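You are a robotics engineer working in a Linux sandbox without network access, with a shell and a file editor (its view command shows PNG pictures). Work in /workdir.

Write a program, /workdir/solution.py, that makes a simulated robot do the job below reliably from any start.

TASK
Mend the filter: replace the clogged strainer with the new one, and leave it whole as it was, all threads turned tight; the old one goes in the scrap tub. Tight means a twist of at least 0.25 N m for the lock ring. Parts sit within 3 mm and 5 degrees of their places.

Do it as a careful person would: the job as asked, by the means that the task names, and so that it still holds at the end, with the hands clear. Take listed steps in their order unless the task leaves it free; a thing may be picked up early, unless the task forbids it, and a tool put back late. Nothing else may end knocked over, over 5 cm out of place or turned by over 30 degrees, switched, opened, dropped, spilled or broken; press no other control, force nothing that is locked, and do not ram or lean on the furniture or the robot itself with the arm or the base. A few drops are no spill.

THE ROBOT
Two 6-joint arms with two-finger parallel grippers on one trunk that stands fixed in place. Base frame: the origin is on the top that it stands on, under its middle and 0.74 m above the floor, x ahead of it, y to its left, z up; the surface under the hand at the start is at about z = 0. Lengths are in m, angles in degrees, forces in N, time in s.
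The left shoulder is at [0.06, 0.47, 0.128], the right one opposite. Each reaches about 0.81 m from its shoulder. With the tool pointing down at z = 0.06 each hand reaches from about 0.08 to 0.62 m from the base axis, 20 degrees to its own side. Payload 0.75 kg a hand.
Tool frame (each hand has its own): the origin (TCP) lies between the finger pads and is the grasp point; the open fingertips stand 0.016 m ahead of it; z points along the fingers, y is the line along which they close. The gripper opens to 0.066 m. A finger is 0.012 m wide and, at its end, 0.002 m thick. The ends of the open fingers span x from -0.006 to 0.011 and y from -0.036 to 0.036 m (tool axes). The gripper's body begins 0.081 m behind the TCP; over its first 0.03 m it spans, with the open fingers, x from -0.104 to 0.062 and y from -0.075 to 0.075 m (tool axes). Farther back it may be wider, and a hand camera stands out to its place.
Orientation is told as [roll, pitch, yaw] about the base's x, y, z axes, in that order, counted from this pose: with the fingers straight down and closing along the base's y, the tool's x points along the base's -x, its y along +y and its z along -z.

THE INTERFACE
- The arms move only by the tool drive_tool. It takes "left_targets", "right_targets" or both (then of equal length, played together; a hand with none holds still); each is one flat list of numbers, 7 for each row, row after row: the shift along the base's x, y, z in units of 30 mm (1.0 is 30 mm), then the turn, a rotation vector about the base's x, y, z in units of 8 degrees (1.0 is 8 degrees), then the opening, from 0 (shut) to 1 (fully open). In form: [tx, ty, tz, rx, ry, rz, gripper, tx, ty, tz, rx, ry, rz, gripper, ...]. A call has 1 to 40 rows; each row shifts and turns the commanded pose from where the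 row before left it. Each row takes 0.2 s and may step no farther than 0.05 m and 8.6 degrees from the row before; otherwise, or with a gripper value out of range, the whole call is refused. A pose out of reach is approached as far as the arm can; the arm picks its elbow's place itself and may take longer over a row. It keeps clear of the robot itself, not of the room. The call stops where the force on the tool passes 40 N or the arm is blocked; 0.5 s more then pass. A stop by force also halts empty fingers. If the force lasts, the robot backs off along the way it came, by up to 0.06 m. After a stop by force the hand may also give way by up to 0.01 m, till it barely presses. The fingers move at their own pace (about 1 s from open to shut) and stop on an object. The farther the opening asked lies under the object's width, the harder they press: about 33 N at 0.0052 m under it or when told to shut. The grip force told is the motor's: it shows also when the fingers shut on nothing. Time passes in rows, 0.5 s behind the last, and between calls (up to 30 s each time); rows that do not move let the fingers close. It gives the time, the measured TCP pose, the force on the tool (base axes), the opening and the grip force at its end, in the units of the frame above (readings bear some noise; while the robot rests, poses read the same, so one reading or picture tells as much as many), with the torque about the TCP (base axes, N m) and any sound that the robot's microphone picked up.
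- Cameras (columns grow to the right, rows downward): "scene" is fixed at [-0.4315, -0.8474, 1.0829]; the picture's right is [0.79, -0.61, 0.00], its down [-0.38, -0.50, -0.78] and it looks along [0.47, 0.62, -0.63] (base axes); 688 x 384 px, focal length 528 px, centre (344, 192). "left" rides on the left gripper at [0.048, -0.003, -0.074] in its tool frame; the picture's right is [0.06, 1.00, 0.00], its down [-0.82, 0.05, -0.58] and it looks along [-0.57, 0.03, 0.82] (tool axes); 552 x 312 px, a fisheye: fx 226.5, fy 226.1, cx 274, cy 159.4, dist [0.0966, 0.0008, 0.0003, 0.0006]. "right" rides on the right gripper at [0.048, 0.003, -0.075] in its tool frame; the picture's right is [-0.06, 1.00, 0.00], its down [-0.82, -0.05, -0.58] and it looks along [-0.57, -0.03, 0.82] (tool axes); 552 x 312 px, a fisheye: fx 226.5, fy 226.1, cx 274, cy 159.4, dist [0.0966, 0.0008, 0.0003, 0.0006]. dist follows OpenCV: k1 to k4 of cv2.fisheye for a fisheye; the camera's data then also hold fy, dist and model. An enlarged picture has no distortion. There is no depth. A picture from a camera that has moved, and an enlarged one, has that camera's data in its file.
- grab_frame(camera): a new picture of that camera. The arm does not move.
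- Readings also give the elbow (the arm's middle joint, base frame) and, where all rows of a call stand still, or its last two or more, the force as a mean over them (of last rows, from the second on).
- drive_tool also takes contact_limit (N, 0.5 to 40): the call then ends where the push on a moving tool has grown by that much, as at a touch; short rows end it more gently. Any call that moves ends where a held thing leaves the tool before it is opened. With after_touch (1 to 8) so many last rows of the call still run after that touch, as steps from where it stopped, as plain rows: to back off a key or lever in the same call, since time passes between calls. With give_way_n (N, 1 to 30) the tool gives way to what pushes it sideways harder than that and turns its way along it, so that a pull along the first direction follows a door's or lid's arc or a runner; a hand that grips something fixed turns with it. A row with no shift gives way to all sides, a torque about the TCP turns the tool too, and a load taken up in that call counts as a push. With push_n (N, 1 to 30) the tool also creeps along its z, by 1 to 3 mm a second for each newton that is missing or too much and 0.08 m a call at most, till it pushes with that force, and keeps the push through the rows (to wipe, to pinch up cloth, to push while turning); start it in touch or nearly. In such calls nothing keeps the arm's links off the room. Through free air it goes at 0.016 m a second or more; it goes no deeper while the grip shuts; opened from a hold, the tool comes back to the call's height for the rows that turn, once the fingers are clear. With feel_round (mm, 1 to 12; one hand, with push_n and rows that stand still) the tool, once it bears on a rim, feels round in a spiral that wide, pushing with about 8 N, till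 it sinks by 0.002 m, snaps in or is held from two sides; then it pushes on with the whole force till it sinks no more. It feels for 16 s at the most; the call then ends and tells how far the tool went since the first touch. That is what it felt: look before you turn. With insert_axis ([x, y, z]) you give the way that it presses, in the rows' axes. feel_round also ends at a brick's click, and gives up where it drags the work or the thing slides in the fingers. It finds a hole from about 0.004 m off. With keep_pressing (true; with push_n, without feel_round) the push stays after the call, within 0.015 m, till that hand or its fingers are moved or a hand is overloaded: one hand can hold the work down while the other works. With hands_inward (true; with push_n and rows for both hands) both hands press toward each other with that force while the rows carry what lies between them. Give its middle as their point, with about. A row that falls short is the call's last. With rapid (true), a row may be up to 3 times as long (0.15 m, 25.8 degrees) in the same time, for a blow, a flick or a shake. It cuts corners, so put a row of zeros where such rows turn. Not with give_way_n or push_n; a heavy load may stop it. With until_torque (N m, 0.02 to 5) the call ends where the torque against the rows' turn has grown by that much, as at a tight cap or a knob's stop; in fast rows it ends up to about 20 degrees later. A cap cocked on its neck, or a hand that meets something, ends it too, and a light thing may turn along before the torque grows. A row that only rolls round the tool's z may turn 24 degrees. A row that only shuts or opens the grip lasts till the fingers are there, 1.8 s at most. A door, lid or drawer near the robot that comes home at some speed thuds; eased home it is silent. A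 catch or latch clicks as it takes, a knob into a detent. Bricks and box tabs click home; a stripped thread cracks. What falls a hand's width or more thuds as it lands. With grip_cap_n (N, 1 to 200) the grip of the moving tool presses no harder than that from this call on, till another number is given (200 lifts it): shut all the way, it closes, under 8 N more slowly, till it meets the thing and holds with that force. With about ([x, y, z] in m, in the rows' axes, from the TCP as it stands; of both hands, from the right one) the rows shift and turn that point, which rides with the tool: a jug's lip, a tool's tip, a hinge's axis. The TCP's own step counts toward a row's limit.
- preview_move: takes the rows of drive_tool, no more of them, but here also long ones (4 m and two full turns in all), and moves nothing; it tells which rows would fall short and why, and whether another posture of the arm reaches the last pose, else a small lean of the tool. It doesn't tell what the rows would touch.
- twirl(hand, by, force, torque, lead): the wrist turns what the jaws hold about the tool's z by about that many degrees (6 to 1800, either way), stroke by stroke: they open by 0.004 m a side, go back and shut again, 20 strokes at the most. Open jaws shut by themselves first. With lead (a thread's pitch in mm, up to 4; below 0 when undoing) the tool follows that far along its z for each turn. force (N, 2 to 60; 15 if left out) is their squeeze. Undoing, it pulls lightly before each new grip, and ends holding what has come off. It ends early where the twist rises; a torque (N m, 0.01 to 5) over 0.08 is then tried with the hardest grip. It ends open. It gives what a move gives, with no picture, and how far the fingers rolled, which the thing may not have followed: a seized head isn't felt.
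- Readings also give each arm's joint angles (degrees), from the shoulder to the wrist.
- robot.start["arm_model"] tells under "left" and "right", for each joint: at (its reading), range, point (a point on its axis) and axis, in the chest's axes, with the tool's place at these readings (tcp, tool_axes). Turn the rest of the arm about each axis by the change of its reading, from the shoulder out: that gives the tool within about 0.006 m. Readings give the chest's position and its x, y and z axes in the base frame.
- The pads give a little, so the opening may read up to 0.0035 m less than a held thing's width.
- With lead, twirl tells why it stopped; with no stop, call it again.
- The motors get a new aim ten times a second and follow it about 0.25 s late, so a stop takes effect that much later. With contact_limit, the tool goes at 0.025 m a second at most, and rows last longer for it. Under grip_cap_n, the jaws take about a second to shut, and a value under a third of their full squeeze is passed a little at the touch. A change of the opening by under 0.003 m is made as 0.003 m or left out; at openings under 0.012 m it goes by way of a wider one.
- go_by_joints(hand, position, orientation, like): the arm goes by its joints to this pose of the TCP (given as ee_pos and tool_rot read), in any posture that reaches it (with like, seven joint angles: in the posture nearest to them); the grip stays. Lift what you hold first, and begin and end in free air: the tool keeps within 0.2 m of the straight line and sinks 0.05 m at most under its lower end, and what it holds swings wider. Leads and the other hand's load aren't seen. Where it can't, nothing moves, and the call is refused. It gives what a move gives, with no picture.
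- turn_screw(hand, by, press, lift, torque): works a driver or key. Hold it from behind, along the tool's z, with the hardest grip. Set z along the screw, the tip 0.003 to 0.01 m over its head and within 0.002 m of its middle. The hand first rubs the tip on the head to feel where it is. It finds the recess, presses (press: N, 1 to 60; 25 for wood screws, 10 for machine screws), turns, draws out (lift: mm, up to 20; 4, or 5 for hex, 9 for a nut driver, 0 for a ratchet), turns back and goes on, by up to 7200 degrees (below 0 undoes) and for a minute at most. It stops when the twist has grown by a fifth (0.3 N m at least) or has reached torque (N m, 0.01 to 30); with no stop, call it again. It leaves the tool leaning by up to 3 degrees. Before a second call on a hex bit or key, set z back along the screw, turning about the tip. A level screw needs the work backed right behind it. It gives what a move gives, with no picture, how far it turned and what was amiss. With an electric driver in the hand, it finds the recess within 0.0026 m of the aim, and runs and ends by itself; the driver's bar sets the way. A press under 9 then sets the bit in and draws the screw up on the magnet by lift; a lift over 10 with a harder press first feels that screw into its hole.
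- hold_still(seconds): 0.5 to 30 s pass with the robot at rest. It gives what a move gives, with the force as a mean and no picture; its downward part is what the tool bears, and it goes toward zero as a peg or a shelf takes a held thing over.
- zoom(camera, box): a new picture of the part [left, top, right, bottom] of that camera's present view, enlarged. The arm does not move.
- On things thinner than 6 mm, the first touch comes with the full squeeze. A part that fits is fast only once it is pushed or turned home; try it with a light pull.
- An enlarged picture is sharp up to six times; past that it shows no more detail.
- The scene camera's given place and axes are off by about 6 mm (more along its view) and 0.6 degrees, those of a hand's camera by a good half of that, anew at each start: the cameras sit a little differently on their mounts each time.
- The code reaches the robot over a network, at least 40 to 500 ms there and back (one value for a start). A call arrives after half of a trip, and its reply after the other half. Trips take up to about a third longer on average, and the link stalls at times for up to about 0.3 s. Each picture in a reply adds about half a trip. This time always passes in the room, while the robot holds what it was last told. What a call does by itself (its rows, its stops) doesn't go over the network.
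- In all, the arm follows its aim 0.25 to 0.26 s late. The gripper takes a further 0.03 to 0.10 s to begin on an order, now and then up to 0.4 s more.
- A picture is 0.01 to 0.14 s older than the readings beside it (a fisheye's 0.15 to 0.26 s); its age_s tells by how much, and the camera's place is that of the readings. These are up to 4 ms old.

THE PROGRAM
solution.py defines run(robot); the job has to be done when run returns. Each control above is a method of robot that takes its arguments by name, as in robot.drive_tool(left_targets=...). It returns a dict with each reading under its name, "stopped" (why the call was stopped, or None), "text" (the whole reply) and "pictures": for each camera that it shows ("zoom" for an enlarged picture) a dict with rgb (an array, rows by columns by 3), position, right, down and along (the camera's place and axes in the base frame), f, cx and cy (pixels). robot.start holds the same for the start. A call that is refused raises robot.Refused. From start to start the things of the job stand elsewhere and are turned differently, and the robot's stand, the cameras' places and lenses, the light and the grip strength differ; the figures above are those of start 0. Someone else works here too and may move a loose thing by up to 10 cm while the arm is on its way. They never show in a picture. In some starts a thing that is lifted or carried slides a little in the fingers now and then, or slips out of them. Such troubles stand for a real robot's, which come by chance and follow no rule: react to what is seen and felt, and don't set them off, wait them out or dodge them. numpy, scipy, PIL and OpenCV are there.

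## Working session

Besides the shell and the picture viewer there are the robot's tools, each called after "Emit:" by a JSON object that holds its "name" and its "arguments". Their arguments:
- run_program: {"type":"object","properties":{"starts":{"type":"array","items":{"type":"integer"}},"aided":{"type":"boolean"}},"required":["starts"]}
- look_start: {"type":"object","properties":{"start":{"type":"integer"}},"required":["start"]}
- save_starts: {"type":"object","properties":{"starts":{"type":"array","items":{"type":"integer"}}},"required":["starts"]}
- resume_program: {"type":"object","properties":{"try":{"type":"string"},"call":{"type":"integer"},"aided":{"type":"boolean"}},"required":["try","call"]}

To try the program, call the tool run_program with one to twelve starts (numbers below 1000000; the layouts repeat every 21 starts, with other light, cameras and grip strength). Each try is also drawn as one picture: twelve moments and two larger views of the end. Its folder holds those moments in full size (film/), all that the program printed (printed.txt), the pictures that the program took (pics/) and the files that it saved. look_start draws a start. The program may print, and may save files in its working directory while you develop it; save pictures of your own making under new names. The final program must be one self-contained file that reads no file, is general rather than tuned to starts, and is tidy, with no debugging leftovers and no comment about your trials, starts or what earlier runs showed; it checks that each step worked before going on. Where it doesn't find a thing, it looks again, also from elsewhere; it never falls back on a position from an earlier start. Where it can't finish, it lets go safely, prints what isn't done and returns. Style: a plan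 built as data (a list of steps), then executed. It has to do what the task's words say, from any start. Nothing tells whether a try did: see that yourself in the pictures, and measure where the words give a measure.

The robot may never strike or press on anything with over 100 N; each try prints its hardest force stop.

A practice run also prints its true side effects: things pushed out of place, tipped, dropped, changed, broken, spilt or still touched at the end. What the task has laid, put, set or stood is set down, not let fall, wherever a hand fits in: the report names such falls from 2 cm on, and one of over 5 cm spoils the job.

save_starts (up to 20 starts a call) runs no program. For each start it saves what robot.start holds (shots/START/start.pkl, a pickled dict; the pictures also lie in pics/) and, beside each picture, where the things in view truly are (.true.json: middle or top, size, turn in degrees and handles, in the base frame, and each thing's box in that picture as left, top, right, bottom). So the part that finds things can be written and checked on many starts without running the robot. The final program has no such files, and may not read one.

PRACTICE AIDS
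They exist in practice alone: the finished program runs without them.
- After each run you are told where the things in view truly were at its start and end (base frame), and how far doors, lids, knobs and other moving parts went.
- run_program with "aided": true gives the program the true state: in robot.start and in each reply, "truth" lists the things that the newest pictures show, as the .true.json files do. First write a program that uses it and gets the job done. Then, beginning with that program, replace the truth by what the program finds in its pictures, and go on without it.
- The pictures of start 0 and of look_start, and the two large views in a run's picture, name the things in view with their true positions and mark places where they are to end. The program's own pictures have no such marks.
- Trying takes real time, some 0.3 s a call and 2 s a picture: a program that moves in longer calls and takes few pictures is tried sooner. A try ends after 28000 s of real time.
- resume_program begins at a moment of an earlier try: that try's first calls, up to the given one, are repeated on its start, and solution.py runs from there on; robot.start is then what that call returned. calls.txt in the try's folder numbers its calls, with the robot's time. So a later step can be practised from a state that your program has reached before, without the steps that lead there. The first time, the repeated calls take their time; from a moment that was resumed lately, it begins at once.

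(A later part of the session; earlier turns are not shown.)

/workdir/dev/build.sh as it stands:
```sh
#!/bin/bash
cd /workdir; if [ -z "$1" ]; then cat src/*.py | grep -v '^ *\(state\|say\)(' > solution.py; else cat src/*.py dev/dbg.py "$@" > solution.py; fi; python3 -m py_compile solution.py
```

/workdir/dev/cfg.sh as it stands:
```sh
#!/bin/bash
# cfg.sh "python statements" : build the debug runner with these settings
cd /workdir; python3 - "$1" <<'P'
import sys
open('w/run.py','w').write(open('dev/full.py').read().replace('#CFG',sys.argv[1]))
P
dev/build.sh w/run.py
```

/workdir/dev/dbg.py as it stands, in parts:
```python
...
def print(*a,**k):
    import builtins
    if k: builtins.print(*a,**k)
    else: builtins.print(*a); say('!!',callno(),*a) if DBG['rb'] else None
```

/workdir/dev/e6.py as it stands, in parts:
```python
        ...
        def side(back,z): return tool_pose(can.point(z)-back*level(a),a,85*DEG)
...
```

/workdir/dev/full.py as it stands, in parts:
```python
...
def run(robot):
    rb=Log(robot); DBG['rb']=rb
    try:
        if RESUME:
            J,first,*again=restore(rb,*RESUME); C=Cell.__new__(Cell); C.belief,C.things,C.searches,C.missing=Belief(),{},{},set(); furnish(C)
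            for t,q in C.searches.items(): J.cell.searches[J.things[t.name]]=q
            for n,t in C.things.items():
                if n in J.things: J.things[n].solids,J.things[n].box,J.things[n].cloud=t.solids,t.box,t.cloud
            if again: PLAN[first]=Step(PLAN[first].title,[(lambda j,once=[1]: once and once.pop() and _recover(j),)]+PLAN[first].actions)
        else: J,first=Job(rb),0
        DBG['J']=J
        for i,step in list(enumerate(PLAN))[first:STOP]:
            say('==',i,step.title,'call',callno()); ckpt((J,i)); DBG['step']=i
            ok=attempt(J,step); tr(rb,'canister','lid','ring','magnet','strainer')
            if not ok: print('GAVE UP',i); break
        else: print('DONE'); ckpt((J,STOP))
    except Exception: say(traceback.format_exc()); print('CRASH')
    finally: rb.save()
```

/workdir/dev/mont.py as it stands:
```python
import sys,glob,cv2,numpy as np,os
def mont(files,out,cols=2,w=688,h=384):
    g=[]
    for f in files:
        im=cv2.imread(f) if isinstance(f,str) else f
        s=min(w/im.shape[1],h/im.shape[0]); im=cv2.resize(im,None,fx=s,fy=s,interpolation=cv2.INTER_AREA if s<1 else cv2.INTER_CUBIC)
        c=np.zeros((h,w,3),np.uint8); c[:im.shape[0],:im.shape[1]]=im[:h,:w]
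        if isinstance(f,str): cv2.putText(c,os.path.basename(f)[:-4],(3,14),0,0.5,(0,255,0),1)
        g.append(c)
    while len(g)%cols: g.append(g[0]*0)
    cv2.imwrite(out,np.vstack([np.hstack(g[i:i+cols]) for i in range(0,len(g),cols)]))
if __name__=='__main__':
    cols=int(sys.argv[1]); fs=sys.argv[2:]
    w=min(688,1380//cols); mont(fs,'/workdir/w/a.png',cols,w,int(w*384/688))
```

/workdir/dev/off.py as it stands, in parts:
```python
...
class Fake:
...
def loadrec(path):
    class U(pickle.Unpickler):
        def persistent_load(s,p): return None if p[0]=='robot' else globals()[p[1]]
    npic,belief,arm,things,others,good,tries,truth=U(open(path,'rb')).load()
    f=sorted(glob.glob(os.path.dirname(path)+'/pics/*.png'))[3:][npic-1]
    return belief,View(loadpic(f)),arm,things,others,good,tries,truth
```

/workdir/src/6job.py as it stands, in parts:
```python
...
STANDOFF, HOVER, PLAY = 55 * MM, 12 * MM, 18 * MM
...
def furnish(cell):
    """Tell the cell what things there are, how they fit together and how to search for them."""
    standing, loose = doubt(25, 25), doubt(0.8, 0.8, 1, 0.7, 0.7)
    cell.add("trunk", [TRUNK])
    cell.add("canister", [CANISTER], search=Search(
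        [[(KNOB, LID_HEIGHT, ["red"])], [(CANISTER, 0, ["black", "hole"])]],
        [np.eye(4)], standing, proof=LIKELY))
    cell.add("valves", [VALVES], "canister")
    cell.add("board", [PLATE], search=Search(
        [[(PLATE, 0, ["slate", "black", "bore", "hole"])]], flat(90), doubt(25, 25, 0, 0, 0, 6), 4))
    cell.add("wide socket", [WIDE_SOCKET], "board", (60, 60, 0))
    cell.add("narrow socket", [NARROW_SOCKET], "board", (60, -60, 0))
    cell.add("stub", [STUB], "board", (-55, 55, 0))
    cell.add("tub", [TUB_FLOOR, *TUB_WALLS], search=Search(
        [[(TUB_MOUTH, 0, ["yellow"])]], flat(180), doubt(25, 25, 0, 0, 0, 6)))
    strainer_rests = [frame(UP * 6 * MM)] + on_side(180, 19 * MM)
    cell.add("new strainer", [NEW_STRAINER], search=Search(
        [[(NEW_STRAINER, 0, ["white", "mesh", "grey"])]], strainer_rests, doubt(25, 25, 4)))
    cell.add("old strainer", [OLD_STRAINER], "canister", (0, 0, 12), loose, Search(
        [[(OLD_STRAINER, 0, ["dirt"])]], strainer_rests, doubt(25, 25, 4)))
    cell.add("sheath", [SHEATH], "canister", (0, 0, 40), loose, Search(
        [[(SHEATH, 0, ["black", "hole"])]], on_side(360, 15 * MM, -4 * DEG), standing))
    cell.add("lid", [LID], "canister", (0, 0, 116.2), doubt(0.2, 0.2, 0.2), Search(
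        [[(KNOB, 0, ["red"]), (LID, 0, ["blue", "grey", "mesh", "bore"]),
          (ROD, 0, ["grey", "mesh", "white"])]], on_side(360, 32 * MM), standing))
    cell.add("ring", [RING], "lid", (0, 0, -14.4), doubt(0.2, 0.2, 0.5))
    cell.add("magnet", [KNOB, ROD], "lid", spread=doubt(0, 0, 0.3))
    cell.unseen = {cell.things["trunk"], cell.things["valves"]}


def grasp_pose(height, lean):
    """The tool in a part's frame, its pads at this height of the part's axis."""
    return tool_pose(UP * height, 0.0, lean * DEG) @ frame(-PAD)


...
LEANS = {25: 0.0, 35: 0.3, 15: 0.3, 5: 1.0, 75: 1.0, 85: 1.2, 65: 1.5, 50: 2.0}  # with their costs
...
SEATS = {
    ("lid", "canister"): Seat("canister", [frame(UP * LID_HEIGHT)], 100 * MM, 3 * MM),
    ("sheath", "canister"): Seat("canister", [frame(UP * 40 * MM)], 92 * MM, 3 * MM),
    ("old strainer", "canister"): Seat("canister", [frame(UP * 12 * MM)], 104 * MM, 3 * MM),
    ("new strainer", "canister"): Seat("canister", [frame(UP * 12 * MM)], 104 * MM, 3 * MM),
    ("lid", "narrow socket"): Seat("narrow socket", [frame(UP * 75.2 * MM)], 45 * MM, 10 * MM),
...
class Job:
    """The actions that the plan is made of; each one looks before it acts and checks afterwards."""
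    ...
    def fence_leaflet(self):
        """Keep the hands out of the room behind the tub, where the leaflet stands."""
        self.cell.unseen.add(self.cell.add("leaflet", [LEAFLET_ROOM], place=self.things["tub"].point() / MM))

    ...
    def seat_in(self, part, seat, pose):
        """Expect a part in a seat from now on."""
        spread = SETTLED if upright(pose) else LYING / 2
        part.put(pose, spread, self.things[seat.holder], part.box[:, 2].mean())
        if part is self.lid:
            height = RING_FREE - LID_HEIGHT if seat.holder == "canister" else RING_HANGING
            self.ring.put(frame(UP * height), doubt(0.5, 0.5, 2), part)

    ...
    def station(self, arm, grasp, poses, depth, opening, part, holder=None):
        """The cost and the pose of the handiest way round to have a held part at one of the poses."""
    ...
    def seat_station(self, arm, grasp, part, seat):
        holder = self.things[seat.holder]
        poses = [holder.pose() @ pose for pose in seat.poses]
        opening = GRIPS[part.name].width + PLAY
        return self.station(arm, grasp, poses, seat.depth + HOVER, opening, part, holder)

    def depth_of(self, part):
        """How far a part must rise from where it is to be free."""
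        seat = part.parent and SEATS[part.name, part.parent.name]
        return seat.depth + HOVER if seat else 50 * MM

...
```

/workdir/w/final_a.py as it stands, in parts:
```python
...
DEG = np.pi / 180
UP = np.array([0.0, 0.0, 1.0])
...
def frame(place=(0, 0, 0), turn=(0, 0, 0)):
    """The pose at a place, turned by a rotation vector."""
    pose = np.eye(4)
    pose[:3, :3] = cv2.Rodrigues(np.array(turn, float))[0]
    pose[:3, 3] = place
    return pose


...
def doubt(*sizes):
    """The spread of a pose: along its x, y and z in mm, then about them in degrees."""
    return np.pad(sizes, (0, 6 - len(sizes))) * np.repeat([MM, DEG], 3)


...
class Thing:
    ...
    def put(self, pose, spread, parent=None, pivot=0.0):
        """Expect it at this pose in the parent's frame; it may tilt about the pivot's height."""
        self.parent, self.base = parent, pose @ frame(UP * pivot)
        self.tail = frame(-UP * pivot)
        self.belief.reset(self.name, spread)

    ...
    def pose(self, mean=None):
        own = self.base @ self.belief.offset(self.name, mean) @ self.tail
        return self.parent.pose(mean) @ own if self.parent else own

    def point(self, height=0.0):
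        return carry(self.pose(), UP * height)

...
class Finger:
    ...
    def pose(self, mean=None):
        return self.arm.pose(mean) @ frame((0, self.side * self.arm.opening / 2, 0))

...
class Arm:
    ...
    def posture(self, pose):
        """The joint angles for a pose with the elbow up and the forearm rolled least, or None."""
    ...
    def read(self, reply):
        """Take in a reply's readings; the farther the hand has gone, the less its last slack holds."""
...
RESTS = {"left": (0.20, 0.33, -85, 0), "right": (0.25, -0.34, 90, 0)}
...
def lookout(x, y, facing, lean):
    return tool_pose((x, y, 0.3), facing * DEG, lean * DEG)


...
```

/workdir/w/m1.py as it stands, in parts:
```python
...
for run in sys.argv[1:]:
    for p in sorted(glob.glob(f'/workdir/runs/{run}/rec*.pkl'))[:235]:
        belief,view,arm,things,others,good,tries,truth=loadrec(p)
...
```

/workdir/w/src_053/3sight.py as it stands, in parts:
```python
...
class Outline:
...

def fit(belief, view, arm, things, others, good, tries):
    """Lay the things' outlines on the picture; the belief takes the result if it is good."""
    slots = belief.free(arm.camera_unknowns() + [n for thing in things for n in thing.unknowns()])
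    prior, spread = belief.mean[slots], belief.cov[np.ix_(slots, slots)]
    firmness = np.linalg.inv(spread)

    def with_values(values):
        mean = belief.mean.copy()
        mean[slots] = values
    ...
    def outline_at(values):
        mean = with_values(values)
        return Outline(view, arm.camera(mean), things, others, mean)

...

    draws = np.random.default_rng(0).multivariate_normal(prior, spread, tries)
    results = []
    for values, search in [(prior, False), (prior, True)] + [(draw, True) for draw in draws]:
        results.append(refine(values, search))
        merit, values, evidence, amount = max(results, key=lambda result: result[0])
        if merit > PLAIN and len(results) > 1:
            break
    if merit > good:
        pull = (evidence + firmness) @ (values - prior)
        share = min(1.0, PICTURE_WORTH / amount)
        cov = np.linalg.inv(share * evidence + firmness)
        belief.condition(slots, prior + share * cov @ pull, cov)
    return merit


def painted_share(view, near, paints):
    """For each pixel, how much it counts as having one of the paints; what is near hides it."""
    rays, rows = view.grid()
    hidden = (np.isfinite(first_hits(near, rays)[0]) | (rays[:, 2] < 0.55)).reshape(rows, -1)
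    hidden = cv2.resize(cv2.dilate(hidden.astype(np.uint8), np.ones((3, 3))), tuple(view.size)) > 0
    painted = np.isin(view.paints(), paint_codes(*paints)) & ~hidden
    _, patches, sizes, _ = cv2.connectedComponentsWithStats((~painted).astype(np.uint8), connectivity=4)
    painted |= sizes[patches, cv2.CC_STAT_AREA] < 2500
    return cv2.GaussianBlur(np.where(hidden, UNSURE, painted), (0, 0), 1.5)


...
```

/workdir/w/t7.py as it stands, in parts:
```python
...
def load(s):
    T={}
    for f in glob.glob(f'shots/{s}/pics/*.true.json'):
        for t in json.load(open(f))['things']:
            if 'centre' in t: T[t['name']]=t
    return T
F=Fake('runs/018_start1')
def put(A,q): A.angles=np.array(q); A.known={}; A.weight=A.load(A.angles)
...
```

```bash
cd /workdir; cat > w/t8.py <<'E'
import sys; sys.path.insert(0,'dev')
import off
from off import *
src=open('src/3sight.py').read(); a=src.index('def fit('); b=src.index('def painted_share')
code=src[a:b].replace('def fit(','def fit2(').replace("    if merit > good:","    LAST.update(sur=(values-prior)@firmness@(values-prior),n=len(outline_at(values).pixels),dev=np.abs((values-prior)/np.sqrt(np.diag(spread))).max(),strong=outline_at(values).strong.sum())\n    if merit > good:")
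LAST={}
exec(code)
for run in sys.argv[1:]:
    for f in sorted(glob.glob(f'runs/{run}/rec*.pkl')):
        belief,view,arm,things,others,good,tries,truth=loadrec(f)
        try: m=fit2(belief,view,arm,things,others,good,tries)
        except Exception as e: print(run,f[-10:-4],'ERR',e); continue
        print(run,f[-10:-4],arm.side[0],getattr(things[0],'name','finger').replace(' ','_'),f"{m:.2f} {good:.2f} {LAST['sur']:.0f} {LAST['n']} {LAST['dev']:.1f} {LAST['strong']}",flush=True)
E
ls runs/045_start85/rec*.pkl | wc -l; ls -d runs/036*; (timeout 550 python3 w/t8.py 045_start85 045_start75 045_start78 > w/sur_a.txt 2>&1 &) ; timeout 550 python3 w/t8.py 045_start81 045_start45 045_start48 > w/sur_b.txt 2>&1; wc -l w/sur_?.txt; head -30 w/sur_a.txt
```

```text
240
runs/036_start24
runs/036_start26
runs/036_start32
runs/036_start37
runs/036_start40
runs/036_start54
  462 w/sur_a.txt
  328 w/sur_b.txt
  790 total
045_start85 rec001 r finger 0.96 0.72 5 108 1.5 108
045_start85 rec002 r board 0.95 0.60 0 147 0.2 147
045_start85 rec007 r board 0.95 0.60 0 331 0.6 180
045_start85 rec008 r new_strainer 0.93 0.60 0 354 0.2 172
045_start85 rec009 l finger 0.77 0.72 3 103 1.7 103
045_start85 rec010 l canister 0.85 0.42 0 598 0.5 353
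045_start85 rec011 l old_strainer 0.00 0.60 0 0 0.0 0
045_start85 rec012 l sheath 0.00 0.60 0 0 0.0 0
045_start85 rec013 l lid 0.93 0.60 0 71 0.0 30
045_start85 rec014 l ring 0.82 0.60 0 155 0.0 120
045_start85 rec015 l magnet 0.94 0.60 0 169 0.0 96
045_start85 rec016 l canister 0.85 0.42 0 598 0.1 354
045_start85 rec017 l tub 1.00 0.60 2 118 0.4 0
045_start85 rec018 r canister 0.85 0.42 3 329 1.0 251
045_start85 rec019 r canister 0.87 0.42 1 338 0.5 256
045_start85 rec020 r canister 0.84 0.42 1 336 0.5 258
045_start85 rec021 r canister 0.88 0.42 0 293 0.2 237
045_start85 rec022 r canister 0.85 0.42 0 273 0.1 223
045_start85 rec023 l canister 0.84 0.42 1 666 0.8 416
045_start85 rec024 l canister 0.87 0.42 1 614 0.3 402
045_start85 rec025 l canister 0.77 0.42 1 562 0.2 357
045_start85 rec026 l canister 0.77 0.42 1 563 0.2 362
045_start85 rec027 l canister 0.76 0.42 0 561 0.3 368
045_start85 rec028 l canister 0.73 0.42 0 550 0.3 357
045_start85 rec029 l canister 0.73 0.42 0 560 0.2 364
045_start85 rec030 l canister 0.76 0.42 0 555 0.4 365
045_start85 rec031 l canister 0.75 0.42 0 574 0.2 377
045_start85 rec032 l canister 0.73 0.42 0 585 0.3 373
045_start85 rec033 l canister 0.77 0.42 0 586 0.2 375
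045_start85 rec034 l canister 0.78 0.42 9 605 1.3 391
```

```bash
cd /workdir; sleep 20; cat w/sur_a.txt w/sur_b.txt > w/sur.txt; python3 - <<'E'
import numpy as np,collections
R=[l.split() for l in open('/workdir/w/sur.txt') if 'ERR' not in l]
R=[r for r in R if len(r)==10]
print(len(R))
ok=[r for r in R if float(r[4])>float(r[5])]
s=np.array([float(r[6]) for r in ok]); print(np.percentile(s,[50,90,99,99.9,100]))
for r in sorted(ok,key=lambda r:-float(r[6]))[:25]: print(*r)
print('low merits'); 
for r in sorted(ok,key=lambda r:float(r[4]))[:25]: print(*r)
d=collections.defaultdict(list)
for r in ok: d[r[2],r[3]].append((float(r[4]),int(r[7])))
for k,v in d.items(): v=np.array(v); print(k,len(v),np.percentile(v[:,0],[0,5,50]).round(2),np.percentile(v[:,1],[0,5,50]))
print('fails');
for r in R:
    if float(r[4])<=float(r[5]) and int(r[7])>0: print(*r)
E
```

```text
790
[ 0.     1.     4.38   9.238 10.   ]
045_start85 rec243 l canister 0.74 0.42 10 590 1.4 377
045_start85 rec034 l canister 0.78 0.42 9 605 1.3 391
045_start81 rec019 r canister 0.83 0.42 8 331 1.4 263
045_start85 rec048 r canister 0.73 0.42 6 521 1.0 328
045_start81 rec010 l finger 0.97 0.72 6 106 1.9 106
045_start85 rec001 r finger 0.96 0.72 5 108 1.5 108
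045_start45 rec033 l canister 0.75 0.42 5 607 0.7 387
045_start45 rec034 r canister 0.67 0.42 5 533 0.9 331
045_start75 rec009 l finger 0.97 0.72 4 101 1.4 101
045_start75 rec022 l canister 0.69 0.42 4 657 1.8 383
045_start75 rec130 r new_strainer 0.87 0.60 4 337 1.7 228
045_start81 rec007 r board 0.89 0.60 4 372 1.7 189
045_start81 rec024 l canister 0.78 0.42 4 574 1.5 366
045_start81 rec036 l canister 0.64 0.42 4 574 0.9 375
045_start45 rec055 r canister 0.78 0.42 4 640 1.1 164
045_start85 rec009 l finger 0.77 0.72 3 103 1.7 103
045_start85 rec018 r canister 0.85 0.42 3 329 1.0 251
045_start75 rec034 l canister 0.66 0.42 3 621 1.0 395
045_start75 rec048 r canister 0.71 0.42 3 525 0.9 335
045_start75 rec122 r new_strainer 0.91 0.60 3 336 1.7 227
045_start81 rec045 r new_strainer 0.98 0.60 3 190 1.4 56
045_start81 rec083 r canister 0.75 0.42 3 570 0.7 355
045_start81 rec104 r canister 0.74 0.42 3 632 0.7 152
045_start81 rec257 l canister 0.71 0.42 3 577 1.2 376
045_start45 rec001 r finger 0.99 0.72 3 104 1.6 104
low merits
045_start85 rec224 l lid 0.44 0.42 1 308 0.5 197
045_start81 rec099 r board 0.45 0.42 0 99 0.1 48
045_start75 rec037 r new_strainer 0.48 0.42 0 190 0.3 55
045_start81 rec101 r board 0.50 0.42 0 94 0.1 53
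045_start81 rec072 r lid 0.51 0.42 0 96 0.1 51
045_start81 rec240 r lid 0.51 0.42 1 514 0.6 332
045_start81 rec119 r board 0.54 0.42 0 201 0.3 83
045_start75 rec117 l canister 0.55 0.42 0 688 0.4 218
045_start75 rec150 l canister 0.55 0.42 0 688 0.0 219
045_start75 rec126 l canister 0.56 0.42 0 689 0.0 218
045_start81 rec057 r board 0.56 0.42 0 76 0.2 50
045_start81 rec237 r canister 0.56 0.42 0 72 0.1 39
045_start81 rec242 l lid 0.56 0.42 0 282 0.4 160
045_start85 rec054 r lid 0.58 0.42 0 103 0.5 57
045_start75 rec035 r new_strainer 0.58 0.42 0 180 0.3 53
045_start81 rec097 r board 0.59 0.42 0 121 0.0 47
045_start81 rec124 l canister 0.59 0.42 1 267 0.7 120
045_start81 rec121 r board 0.60 0.42 0 215 0.3 90
045_start81 rec128 l canister 0.61 0.42 0 215 0.2 113
045_start85 rec222 r lid 0.62 0.42 1 488 0.6 315
045_start75 rec027 l canister 0.62 0.42 0 568 0.2 363
045_start75 rec178 l canister 0.62 0.42 0 467 0.0 196
045_start75 rec201 l sheath 0.62 0.42 1 202 0.3 84
045_start81 rec030 l canister 0.62 0.42 1 554 0.3 362
045_start81 rec059 r board 0.62 0.42 1 82 0.1 51
('r', 'finger') 4 [0.93 0.93 0.98] [104.  104.  105.5]
('r', 'board') 112 [0.45 0.61 0.88] [ 16.    53.85 209.5 ]
('r', 'new_strainer') 83 [0.48 0.72 0.89] [ 73.  85. 259.]
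('l', 'finger') 4 [0.77 0.8  0.97] [101.  101.3 104.5]
('l', 'canister') 183 [0.55 0.63 0.72] [201.  231.3 561. ]
('l', 'lid') 18 [0.44 0.54 0.74] [ 57.    68.05 216.5 ]
('l', 'ring') 4 [0.7  0.72 0.82] [128.   131.45 153.  ]
('l', 'magnet') 4 [0.73 0.74 0.83] [132.   136.65 166.  ]
('l', 'tub') 28 [0.68 0.73 0.97] [37.  42.4 74. ]
('r', 'canister') 115 [0.56 0.65 0.78] [ 20.   35.7 360. ]
('r', 'lid') 73 [0.51 0.63 0.78] [ 96.  103.6 462. ]
('r', 'sheath') 66 [0.76 0.8  0.88] [210.   214.25 291.  ]
('l', 'old_strainer') 33 [0.66 0.69 0.86] [ 56.  57. 126.]
('l', 'new_strainer') 18 [0.81 0.81 0.86] [142.   144.55 188.  ]
('l', 'sheath') 18 [0.62 0.62 0.71] [164.  174.2 193.5]
fails
045_start85 rec215 r canister 0.00 0.42 0 3 0.0 2
045_start75 rec119 l new_strainer 0.15 0.60 0 227 0.3 120
045_start75 rec120 r new_strainer 0.07 0.60 3 165 1.5 53
045_start75 rec121 r new_strainer 0.07 0.60 2 242 1.4 111
045_start75 rec128 l new_strainer 0.15 0.60 1 224 0.6 130
045_start75 rec129 r new_strainer 0.25 0.60 3 155 1.2 46
045_start75 rec152 l new_strainer 0.16 0.60 1 225 0.5 132
045_start75 rec153 r new_strainer 0.25 0.60 11 117 3.1 37
045_start75 rec154 r new_strainer 0.06 0.60 2 241 1.4 107
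045_start75 rec177 l new_strainer 0.41 0.42 0 174 0.2 103
045_start75 rec224 r canister 0.00 0.42 0 10 0.0 3
045_start81 rec008 r new_strainer 0.34 0.60 0 379 0.3 155
045_start81 rec044 r new_strainer 0.51 0.60 2 298 0.8 216
```

```bash
cd /workdir; cat dev/f.py; head -50 runs/053_start55/calls.txt | cut -c1-150; ls runs/053_start55/pics | head -40
```

```text
import sys,glob; sys.path.insert(0,'/workdir/dev')
from mont import mont
# f.py COLS run:start:a,b,c-d ...  -> montage of fit overlays
cols=int(sys.argv[1]); fs=[]
for a in sys.argv[2:]:
    r,s,ix=a.split(':')
    for t in ix.split(','):
        lo,_,hi=t.partition('-')
        fs+=[f for i in range(int(lo),int(hi or lo)+1) for f in glob.glob(f'/workdir/runs/{int(r):03d}_start{s}/fit{i:03d}.jpg')]
w=min(552,1380//cols); mont(fs,'/workdir/w/a.png',cols,w,w)
1 0.1 s preview_move
2 2.9 s drive_tool
3 2.9 s zoom
4 4.0 s drive_tool
5 4.1 s grab_frame
6 4.5 s zoom
7 6.5 s drive_tool
8 6.5 s grab_frame
9 6.9 s zoom
10 8.0 s zoom
11 9.1 s zoom
12 10.2 s zoom
13 12.2 s drive_tool
14 12.2 s grab_frame
15 12.6 s zoom
16 13.7 s zoom
17 14.7 s zoom
18 15.8 s zoom
19 18.6 s drive_tool
20 18.7 s grab_frame
21 18.9 s zoom
22 19.3 s preview_move
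23 22.3 s drive_tool
24 22.4 s preview_move
25 25.6 s drive_tool
26 25.6 s zoom
27 26.7 s drive_tool
28 26.8 s grab_frame
29 27.1 s zoom
30 34.2 s drive_tool
31 34.2 s grab_frame
32 34.8 s zoom
33 37.3 s drive_tool
34 39.3 s preview_move
35 43.9 s drive_tool
36 45.3 s go_by_joints
37 45.4 s preview_move
38 50.2 s drive_tool
39 50.9 s drive_tool
40 51.0 s zoom
41 61.7 s preview_move
42 67.7 s drive_tool
43 67.8 s zoom
44 69.7 s zoom
45 73.3 s hold_still
46 74.0 s drive_tool
47 75.0 s drive_tool
48 76.6 s hold_still
49 77.4 s drive_tool
50 78.4 s preview_move
000_left.json
000_left.png
000_right.json
000_right.png
000_scene.json
000_scene.png
003_zoom.json
003_zoom.png
005_right.json
005_right.png
006_zoom.json
006_zoom.png
009_right.json
009_right.png
010_zoom.json
010_zoom.png
011_zoom.json
011_zoom.png
012_zoom.json
012_zoom.png
013_zoom.json
013_zoom.png
016_right.json
016_right.png
017_zoom.json
017_zoom.png
018_zoom.json
018_zoom.png
019_zoom.json
019_zoom.png
020_zoom.json
020_zoom.png
023_right.json
023_right.png
024_zoom.json
024_zoom.png
030_zoom.json
030_zoom.png
032_left.json
032_left.png
```

```bash
cd /workdir; sed -i 's/ok=attempt(J,step);/ok=attempt(J,step,TRIES);/' dev/full.py; dev/cfg.sh 'STOP=2; TRIES=1'; grep -h "L canister" runs/0[1-5]*/out.txt | awk '{n=substr($1,4)+0; if (n<22) print $5}' | sort -n | awk '{a[NR]=$1} END{print NR; for(i=1;i<=25;i++) printf "%s ", a[i]; print "median", a[int(NR/2)]}'
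```

```text
216
0.36 0.44 0.50 0.52 0.60 0.61 0.62 0.62 0.62 0.62 0.62 0.62 0.63 0.63 0.63 0.63 0.63 0.63 0.64 0.64 0.64 0.64 0.64 0.65 0.65 median 0.72
```

Emit:
{"name": "run_program", "arguments": {"starts": [55], "aided": true}}

```text
start 55: the program ran to its end; ended at 324 s after 179 calls; force stops 0; side effects: none; picture: runs/054_start55/film.png
truly, at the start (base frame, m): filter canister middle [0.139, 0.024, 0.058], turned -102.0 degrees; strainer middle [0.113, -0.302, 0.069], turned -94.0 degrees; filter lid middle [0.139, 0.024, 0.136], turned -102.0 degrees; lock ring middle [0.139, 0.024, 0.112], turned -102.0 degrees; red magnet middle [0.139, 0.024, 0.111], turned -102.0 degrees; scrap tub top [0.114, 0.243, 0.004], turned -97.0 degrees; leaflet middle [0.393, 0.355, 0.133], turned -89.0 degrees; scrap tub middle [0.114, 0.243, 0.025], turned -97.0 degrees; plug middle [0.542, -0.71, 0.134], turned -90.0 degrees; service board middle [0.159, -0.253, 0.027], turned -81.0 degrees
truly, at the end (base frame, m): filter canister middle [0.134, 0.027, 0.058], turned -102.0 degrees; strainer middle [0.113, -0.302, 0.069], turned -94.0 degrees; filter lid middle [0.134, 0.027, 0.136], turned -96.0 degrees; lock ring middle [0.134, 0.027, 0.121], turned -7.0 degrees; red magnet middle [0.134, 0.027, 0.111], turned -96.0 degrees; scrap tub top [0.114, 0.243, 0.004], turned -97.0 degrees; scrap tub middle [0.114, 0.243, 0.025], turned -97.0 degrees; leaflet middle [0.393, 0.355, 0.133], turned -89.0 degrees; service board middle [0.159, -0.253, 0.027], turned -81.0 degrees
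Trying to undo the ring and take off the lid with the magnet: the right arm was stopped: stopped in row 9 (right hand): the held thing left the tool; the commanded pose is now the measured one
GAVE UP 1
```

```bash
cd /workdir; head -60 runs/054_start55/out.txt | cut -c1-170; echo ...; tail -32 runs/054_start55/out.txt | cut -c1-200
```

```text
== 0 find the things call 0
CKPT  call 0
  fit1 c3 R finger 0.98  [ 0. -0. -0.] [ 0. -0.] 0.1s
  fit2 c6 R board 0.92  [0.9 1.  0.8] [-0.9  0.2] 0.1s
  fit3 c6 R wide socket 0.70 trial [0. 0. 0.] [0. 0.] 0.2s
  fit4 c6 R wide socket 0.20 trial [0. 0. 0.] [0. 0.] 0.2s
  fit5 c6 R wide socket 0.16 trial [0. 0. 0.] [0. 0.] 0.1s
  fit6 c6 R wide socket 0.21 trial [0. 0. 0.] [0. 0.] 0.1s
  fit7 c6 R board 0.86  [ 0.1 -0.1 -0. ] [-0.1 -0.2] 0.2s
  fit8 c9 R new strainer 0.21 FAIL [0. 0. 0.] [0. 0.] 1.1s
  fit9 c10 R new strainer 0.19 FAIL [0. 0. 0.] [0. 0.] 1.1s
  fit10 c11 R new strainer 0.29 FAIL [0. 0. 0.] [0. 0.] 1.1s
  fit11 c12 R new strainer 0.26 FAIL [0. 0. 0.] [0. 0.] 1.0s
  fit12 c15 R new strainer 0.17 FAIL [0. 0. 0.] [0. 0.] 1.1s
  fit13 c16 R new strainer 0.19 FAIL [0. 0. 0.] [0. 0.] 1.0s
  fit14 c17 R new strainer 0.28 FAIL [0. 0. 0.] [0. 0.] 1.2s
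  fit15 c18 R new strainer 0.40 FAIL [0. 0. 0.] [0. 0.] 1.0s
  fit16 c21 R new strainer 0.90  [-2.3 -2.6 -5.6] [-0.2  0.1] 0.3s
  fit17 c26 L finger 0.87  [0. 0. 0.] [-0. -0.] 0.1s
  fit18 c29 L canister 0.23 FAIL [0. 0. 0.] [0. 0.] 5.3s
  fit19 c29 L canister 0.23 FAIL [0. 0. 0.] [0. 0.] 2.3s
  fit20 c32 L canister 0.19 FAIL [0. 0. 0.] [0. 0.] 5.4s
  fit21 c32 L canister 0.19 FAIL [0. 0. 0.] [0. 0.] 2.3s
  fit22 c35 L canister 0.81  [-18.1  -3.1   3.8] [-1.1  1.4] 1.0s
  fit23 c35 L old strainer 0.00 FAIL [0. 0. 0.] [0. 0.] 0.1s
  fit24 c35 L sheath 0.00 FAIL [0. 0. 0.] [0. 0.] 0.1s
  fit25 c35 L lid 0.91  [ 0.1  0.  -0. ] [ 0. -0.] 0.2s
  fit26 c35 L ring 0.89  [-0.1 -0.   0.1] [-0.  0.] 0.2s
  fit27 c35 L magnet 0.74  [ 0.  0. -0.] [-0.  0.] 0.2s
  fit28 c35 L canister 0.81  [0. 0. 0.] [-0.  0.] 0.7s
  fit29 c38 L tub 0.97  [-1.9  0.8  0.1] [0.6 0. ] 0.2s
   truth filter canister [139  24  58] y-102 t0 | strainer [ 113 -302   69] y-94 t0 | filter lid [139  24 136] y-102 t0 | lock ring [139  24 112] y-102 t0 | red magnet [1
== 1 undo the ring and take off the lid with the magnet call 39
CKPT  call 39
  fit30 c46 R canister 0.78  [ -1.6 -14.   -4.8] [ 1.8 -0.2] 0.9s
  fit31 c48 R canister 0.85  [ 0.  -0.1 -0.4] [0. 0.] 0.8s
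  fit32 c50 R canister 0.84  [ 0.   0.4 -0.3] [0.  0.1] 0.8s
  fit33 c54 R canister 0.86  [0.2 0.  0. ] [-0.   0.1] 0.8s
[55] reached right p [136.6  19.2  86.7] miss [-0.1  0.1  0.5] [ 0.1 -0.1 -0.1] F [ 0.1 -2.8  1.9] T [ 0.   -0.04  0.03] o 66.0
  fit34 c60 L canister 0.76  [-7.7  6.3 -1.7] [-0.4 -0.2] 1.1s
  fit35 c62 L canister 0.80  [ 0.2 -0.  -0. ] [0. 0.] 1.1s
  fit36 c64 L canister 0.80  [0.2 0.6 0.5] [-0.1  0. ] 1.0s
  fit37 c69 L canister 0.73  [ 0.2  0.6 -0. ] [0.  0.1] 0.9s
[70] reached left p [144.7  21.8 122.2] miss [ 0.3 -0.2  0.2] [ 0.1 -0.1  0.1] F [-1.   4.7 -0.7] T [-0.06 -0.01  0.02] o 66.0
  fit38 c73 L canister 0.71  [-0.1 -0.1  0.1] [-0.  0.] 2.5s
[74] gripped, ring 101.8 left p [144.4  21.8 122.3] miss [ 0.1 -0.   0.4] [ 0.1 -0.1 -0.2] F [ 0.6 -5.8  0.1] T [ 0.21 -0.07  0.  ] o 58.2
[76] turned 11.8 rose -0.0 twist -0.04 R 0.01 left p [145.   22.3 122.2] miss [ 0.3  0.1 -0.1] [-0.  -0.1 -0.2] F [ 1.3 -5.9 -0.4] T [ 0.21  0.   -0.08] o 58.2
  fit39 c79 L canister 0.71  [ 0.2  0.1 -0. ] [0.  0.1] 2.5s
[80] gripped, ring 101.8 left p [144.3  21.9 122.5] miss [-0.1  0.   0.7] [-0.1  0.  -0.2] F [-0.1  3.  -0.1] T [-0.09 -0.08  0.02] o 58.8
[82] turned 116.5 rose 0.7 twist -0.04 R 0.04 left p [142.7  27.5 123.3] miss [-0.3  1.1 -1.2] [-0.5  0.  -0.1] F [ 1.1 -3.5 -1.4] T [ 0.03  0.09 -0.08] o 58.8
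  fit40 c86 L canister 0.74  [0.5 0.3 0.2] [-0.1  0.1] 0.8s
[89] gripped, ring 102.7 left p [144.4  22.2 122.6] miss [-0.1  0.2 -0.1] [ 0.1 -0.  -0.1] F [-0.7  3.   0.1] T [-0.22  0.02 -0.11] o 58.8
[91] turned 116.4 rose 0.8 twist 0.00 R 0.03 left p [142.6  27.6 123.4] miss [-0.5  0.9 -1.2] [-0.4  0.2 -0.3] F [ 1.3 -3.1 -3.5] T [-0.12 -0.03 -0.1 ] o 58.8
  fit41 c95 L canister 0.70  [ 0.8  0.3 -0.2] [0.  0.1] 2.4s
[97] gripped, ring 103.9 left p [143.8  22.7 123.4] miss [-0.7  0.4 -0.4] [ 0.3 -0.1  0.1] F [-0.6  5.2 -0.1] T [-0.61  0.27  0.01] o 58.6
[99] turned 116.4 rose 1.1 twist -0.02 R 0.07 left p [142.5  26.8 124.5] miss [-0.  -0.3 -0.9] [-0.3  0.1 -0.3] F [ 1.6 -5.3 -0.5] T [ 0.05  0.12 -0.08] o 58.6
  fit42 c103 L canister 0.71  [0.3 0.  0. ] [-0.   0.1] 2.7s
[104] gripped, ring 104.9 left p [144.4  22.2 123.9] miss [-0.  -0.2 -1. ] [ 0.3  0.1 -0.2] F [-0.5  5.8  0.1] T [-0.4   0.1   0.09] o 58.0
[106] turned 116.3 rose 1.1 twist -0.03 R 0.03 left p [142.6  27.5 125. ] miss [-0.5  0.9 -0.9] [-0.4 -0.  -0.3] F [ 1.2 -1.4 -1.1] T [-0.01  0.09 -0.06] o 58.0
  fit43 c110 L canister 0.74  [0.3 0.  0.1] [0. 0.] 0.8s
...
  fit42 c103 L canister 0.71  [0.3 0.  0. ] [-0.   0.1] 2.7s
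[104] gripped, ring 104.9 left p [144.4  22.2 123.9] miss [-0.  -0.2 -1. ] [ 0.3  0.1 -0.2] F [-0.5  5.8  0.1] T [-0.4   0.1   0.09] o 58.0
[106] turned 116.3 rose 1.1 twist -0.03 R 0.03 left p [142.6  27.5 125. ] miss [-0.5  0.9 -0.9] [-0.4 -0.  -0.3] F [ 1.2 -1.4 -1.1] T [-0.01  0.09 -0.06] o 58.0
  fit43 c110 L canister 0.74  [0.3 0.  0.1] [0. 0.] 0.8s
[112] gripped, ring 105.8 left p [144.   22.6 125.2] miss [-0.4  0.1 -0.6] [ 0.1 -0.1 -0.4] F [ 0.6  1.  -1.9] T [-0.09 -0.08  0.1 ] o 58.0
[114] turned 116.7 rose 1.0 twist -0.01 R -0.01 left p [142.4  27.6 126.1] miss [-0.3  0.6 -1.1] [-0.4 -0.  -0.1] F [ 2.8 -6.   1.4] T [ 0.43  0.45 -0.07] o 58.0
  fit44 c118 L canister 0.70  [ 0.3 -0.4 -0. ] [-0.  0.] 2.6s
[119] gripped, ring 106.8 left p [143.6  22.6 126. ] miss [-0.4  0.2 -0.8] [ 0.1  0.  -0.3] F [-0.2  5.2  0.1] T [-0.26  0.08  0.08] o 58.4
[121] turned 116.4 rose 0.8 twist 0.00 R -0.08 left p [142.4  27.3 126.8] miss [ 0.1  0.3 -1.2] [-0.3  0.  -0.3] F [ 1.8 -2.4 -0.6] T [ 0.09  0.31 -0.08] o 58.4
  fit45 c125 L canister 0.71  [0.2 0.2 0.1] [-0.  0.] 2.8s
[127] gripped, ring 107.8 left p [144.1  22.2 127.8] miss [ 0.1 -0.3 -0. ] [-0.  -0.1 -0.3] F [ 1.  -2.  -0.5] T [ 0.05 -0.01  0.02] o 58.8
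[129] turned 116.3 rose 0.8 twist -0.04 R 0.02 left p [142.2  28.2 128.6] miss [-0.6  1.6 -1.2] [-0.4  0.  -0.3] F [ 0.8 -2.9 -0.6] T [ 0.01  0.03 -0.04] o 58.8
  fit46 c133 L canister 0.74  [0.2 0.2 0.1] [-0.1 -0. ] 0.8s
[135] gripped, ring 108.8 left p [143.6  22.3 128.5] miss [-0.3 -0.4 -0.3] [ 0.  -0.1 -0.1] F [-0.4  4.3 -0.2] T [-0.08 -0.07  0.05] o 58.8
[137] turned 116.4 rose 0.5 twist -0.01 R 0.04 left p [140.6  28.  129.7] miss [-1.7  1.3 -7.8] [ 0.6  0.3 -0.5] F [ 2.4 -6.1 -2.4] T [ 0.11  0.09 -0.07] o 58.8
  fit47 c141 L canister 0.70  [ 1.8 -0.1 -0.3] [-0.2  0.2] 2.3s
[143] gripped, ring 109.8 left p [142.8  22.7 129.3] miss [-0.2 -0.1 -0.5] [ 0.1 -0.  -0.2] F [-0.6  5.3 -0.4] T [-0.07 -0.03 -0.03] o 58.8
[145] turned 116.3 rose 1.1 twist 0.01 R 0.04 left p [140.1  27.8 130.8] miss [-1.4  0.7 -7.4] [ 0.2  0.2 -0.4] F [ 0.8 -6.1 -3.1] T [ 0.15  0.01 -0.09] o 58.8
  fit48 c149 L canister 0.71  [ 1.9 -0.4 -0.4] [-0.2  0.4] 2.7s
[152] gripped, ring 110.7 left p [141.9  23.1 130.2] miss [-0.5  0.4 -0.5] [ 0.3  0.1 -0.1] F [0.  2.8 0.8] T [0.07 0.05 0.04] o 58.2
[154] turned 116.4 rose 7.9 twist -0.05 R -0.04 left p [139.9  28.2 137.9] miss [-0.8  0.8 -1.3] [-0.8  0.2 -0.2] F [-0.2 -3.6 -0.2] T [ 0.01  0.02 -0.03] o 58.2
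  fit49 c171 R canister 0.74  [-0.2  1.9 -2. ] [ 0.  -0.1] 0.9s
  fit50 c171 R lid 0.75  [ 0.   0.  -0.1] [0. 0.] 0.4s
  fit51 c173 R canister 0.72  [ 0.2 -0.6 -0.1] [0.1 0.1] 0.9s
  fit52 c173 R lid 0.76  [-0.  0.  0.] [0. 0.] 0.4s
  fit53 c176 R canister 0.75  [-0.1 -0.2  0. ] [0. 0.] 0.8s
  fit54 c176 R lid 0.77  [-0.  0.  0.] [0. 0.] 0.4s
[176] reached right p [139.4  24.9 173.2] miss [-0.7 -0.3 -0.5] [ 0.2 -0.  -0. ] F [0.1 1.  1.6] T [-0.03  0.01  0.05] o 60.0
   # 179 drive_tool stopped in row 9 (right hand): the held thing left the tool; the commanded pose is now the measured one []
!! 179 Trying to undo the ring and take off the lid with the magnet: the right arm was stopped: stopped in row 9 (right hand): the held thing left the tool; the commanded pose is now the measured one
   truth filter canister [134  27  58] y-102 t0 | strainer [ 113 -302   69] y-94 t0 | filter lid [134  27 136] y-96 t0 | lock ring [134  27 121] y-7 t0 | red magnet [134  27 111] y-96 t0
!! 179 GAVE UP 1
```

```bash
cd /workdir; pgrep -af t8.py; cat > w/t9.py <<'E'
import sys; sys.path.insert(0,'dev'); sys.path.insert(0,'w')
from off import *
def load(s):
    T={}
    for f in glob.glob(f'shots/{s}/pics/*.true.json'):
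        for t in json.load(open(f))['things']:
            if 'centre' in t: T[t['name']]=t
    return T
F=Fake('runs/018_start1')
def setup(s,dc=(0,0),dt=(0,0)):
    T=load(s); J=Job(F); C=J.cell; th=J.things; C.missing=set()
    c=T.get('filter canister',T.get('red magnet')); th['canister'].put(frame([c['centre'][0]+dc[0],c['centre'][1]+dc[1],0]),doubt(1,1))
    b=T['service board']; th['board'].put(frame([*b['centre'][:2],0],UP*(b['yaw']+90)*DEG),doubt(1,1))
    b=T['scrap tub']; th['tub'].put(frame([b['centre'][0]+dt[0],b['centre'][1]+dt[1],0],UP*(b['yaw'])*DEG),doubt(1,1))
    b=T['strainer']; th['new strainer'].put(frame(b['centre'],UP*(b['yaw']+90)*DEG)@frame(turn=(0,b['tilt']*DEG,0))@frame(-UP*.06),doubt(1,1))
    R=J.right; R.angles=R.posture(lookout(*RESTS['right'])); R.known={}; R.weight=R.load(R.angles)
    J.fence_leaflet()
    return J
def park(J):
    for n,h in (('lid','narrow socket'),('sheath','wide socket')): J.seat_in(J.things[n],SEATS[n,h],SEATS[n,h].poses[0])
if __name__=='__main__':
  for dc in ((0,0),(0,.012),(0,.024),(0,.04)):
    J=setup(12,dc); park(J); L=J.left; part,seat=J.things['old strainer'],SEATS['old strainer','tub']
    print(J.canister.point().round(3),J.things['tub'].point().round(3))
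    for lean in LEANS:
        g=grasp_pose(.115,lean)
        print('  lean',lean,'seat %.1f'%J.seat_station(L,g,part,seat)[0],'take %.1f'%J.station(L,g,[part.pose()],J.depth_of(part),.0367+PLAY,part)[0])
E
python3 w/t9.py
```

```text
[0.186 0.079 0.   ] [0.163 0.283 0.   ]
  lean 25 seat inf take 5.0
  lean 35 seat inf take 5.0
  lean 15 seat inf take 4.9
  lean 5 seat inf take 4.6
  lean 75 seat inf take 5.2
  lean 85 seat 5.8 take 3.7
  lean 65 seat inf take 9.7
  lean 50 seat inf take 8.3
[0.186 0.091 0.   ] [0.163 0.283 0.   ]
  lean 25 seat inf take 5.0
  lean 35 seat inf take 5.0
  lean 15 seat inf take 4.9
  lean 5 seat inf take 4.6
  lean 75 seat inf take 5.5
  lean 85 seat 9.1 take 4.1
  lean 65 seat inf take 9.8
  lean 50 seat inf take 8.4
[0.186 0.103 0.   ] [0.163 0.283 0.   ]
  lean 25 seat inf take 5.0
  lean 35 seat inf take 5.0
  lean 15 seat inf take 4.9
  lean 5 seat inf take 4.6
  lean 75 seat inf take 5.9
  lean 85 seat inf take 4.8
  lean 65 seat inf take 9.8
  lean 50 seat inf take 8.2
[0.186 0.119 0.   ] [0.163 0.283 0.   ]
  lean 25 seat inf take 5.0
  lean 35 seat inf take 5.0
  lean 15 seat inf take 4.9
  lean 5 seat inf take 4.6
  lean 75 seat inf take 8.9
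  lean 85 seat inf take 5.8
  lean 65 seat inf take 9.0
  lean 50 seat inf take 8.2
```

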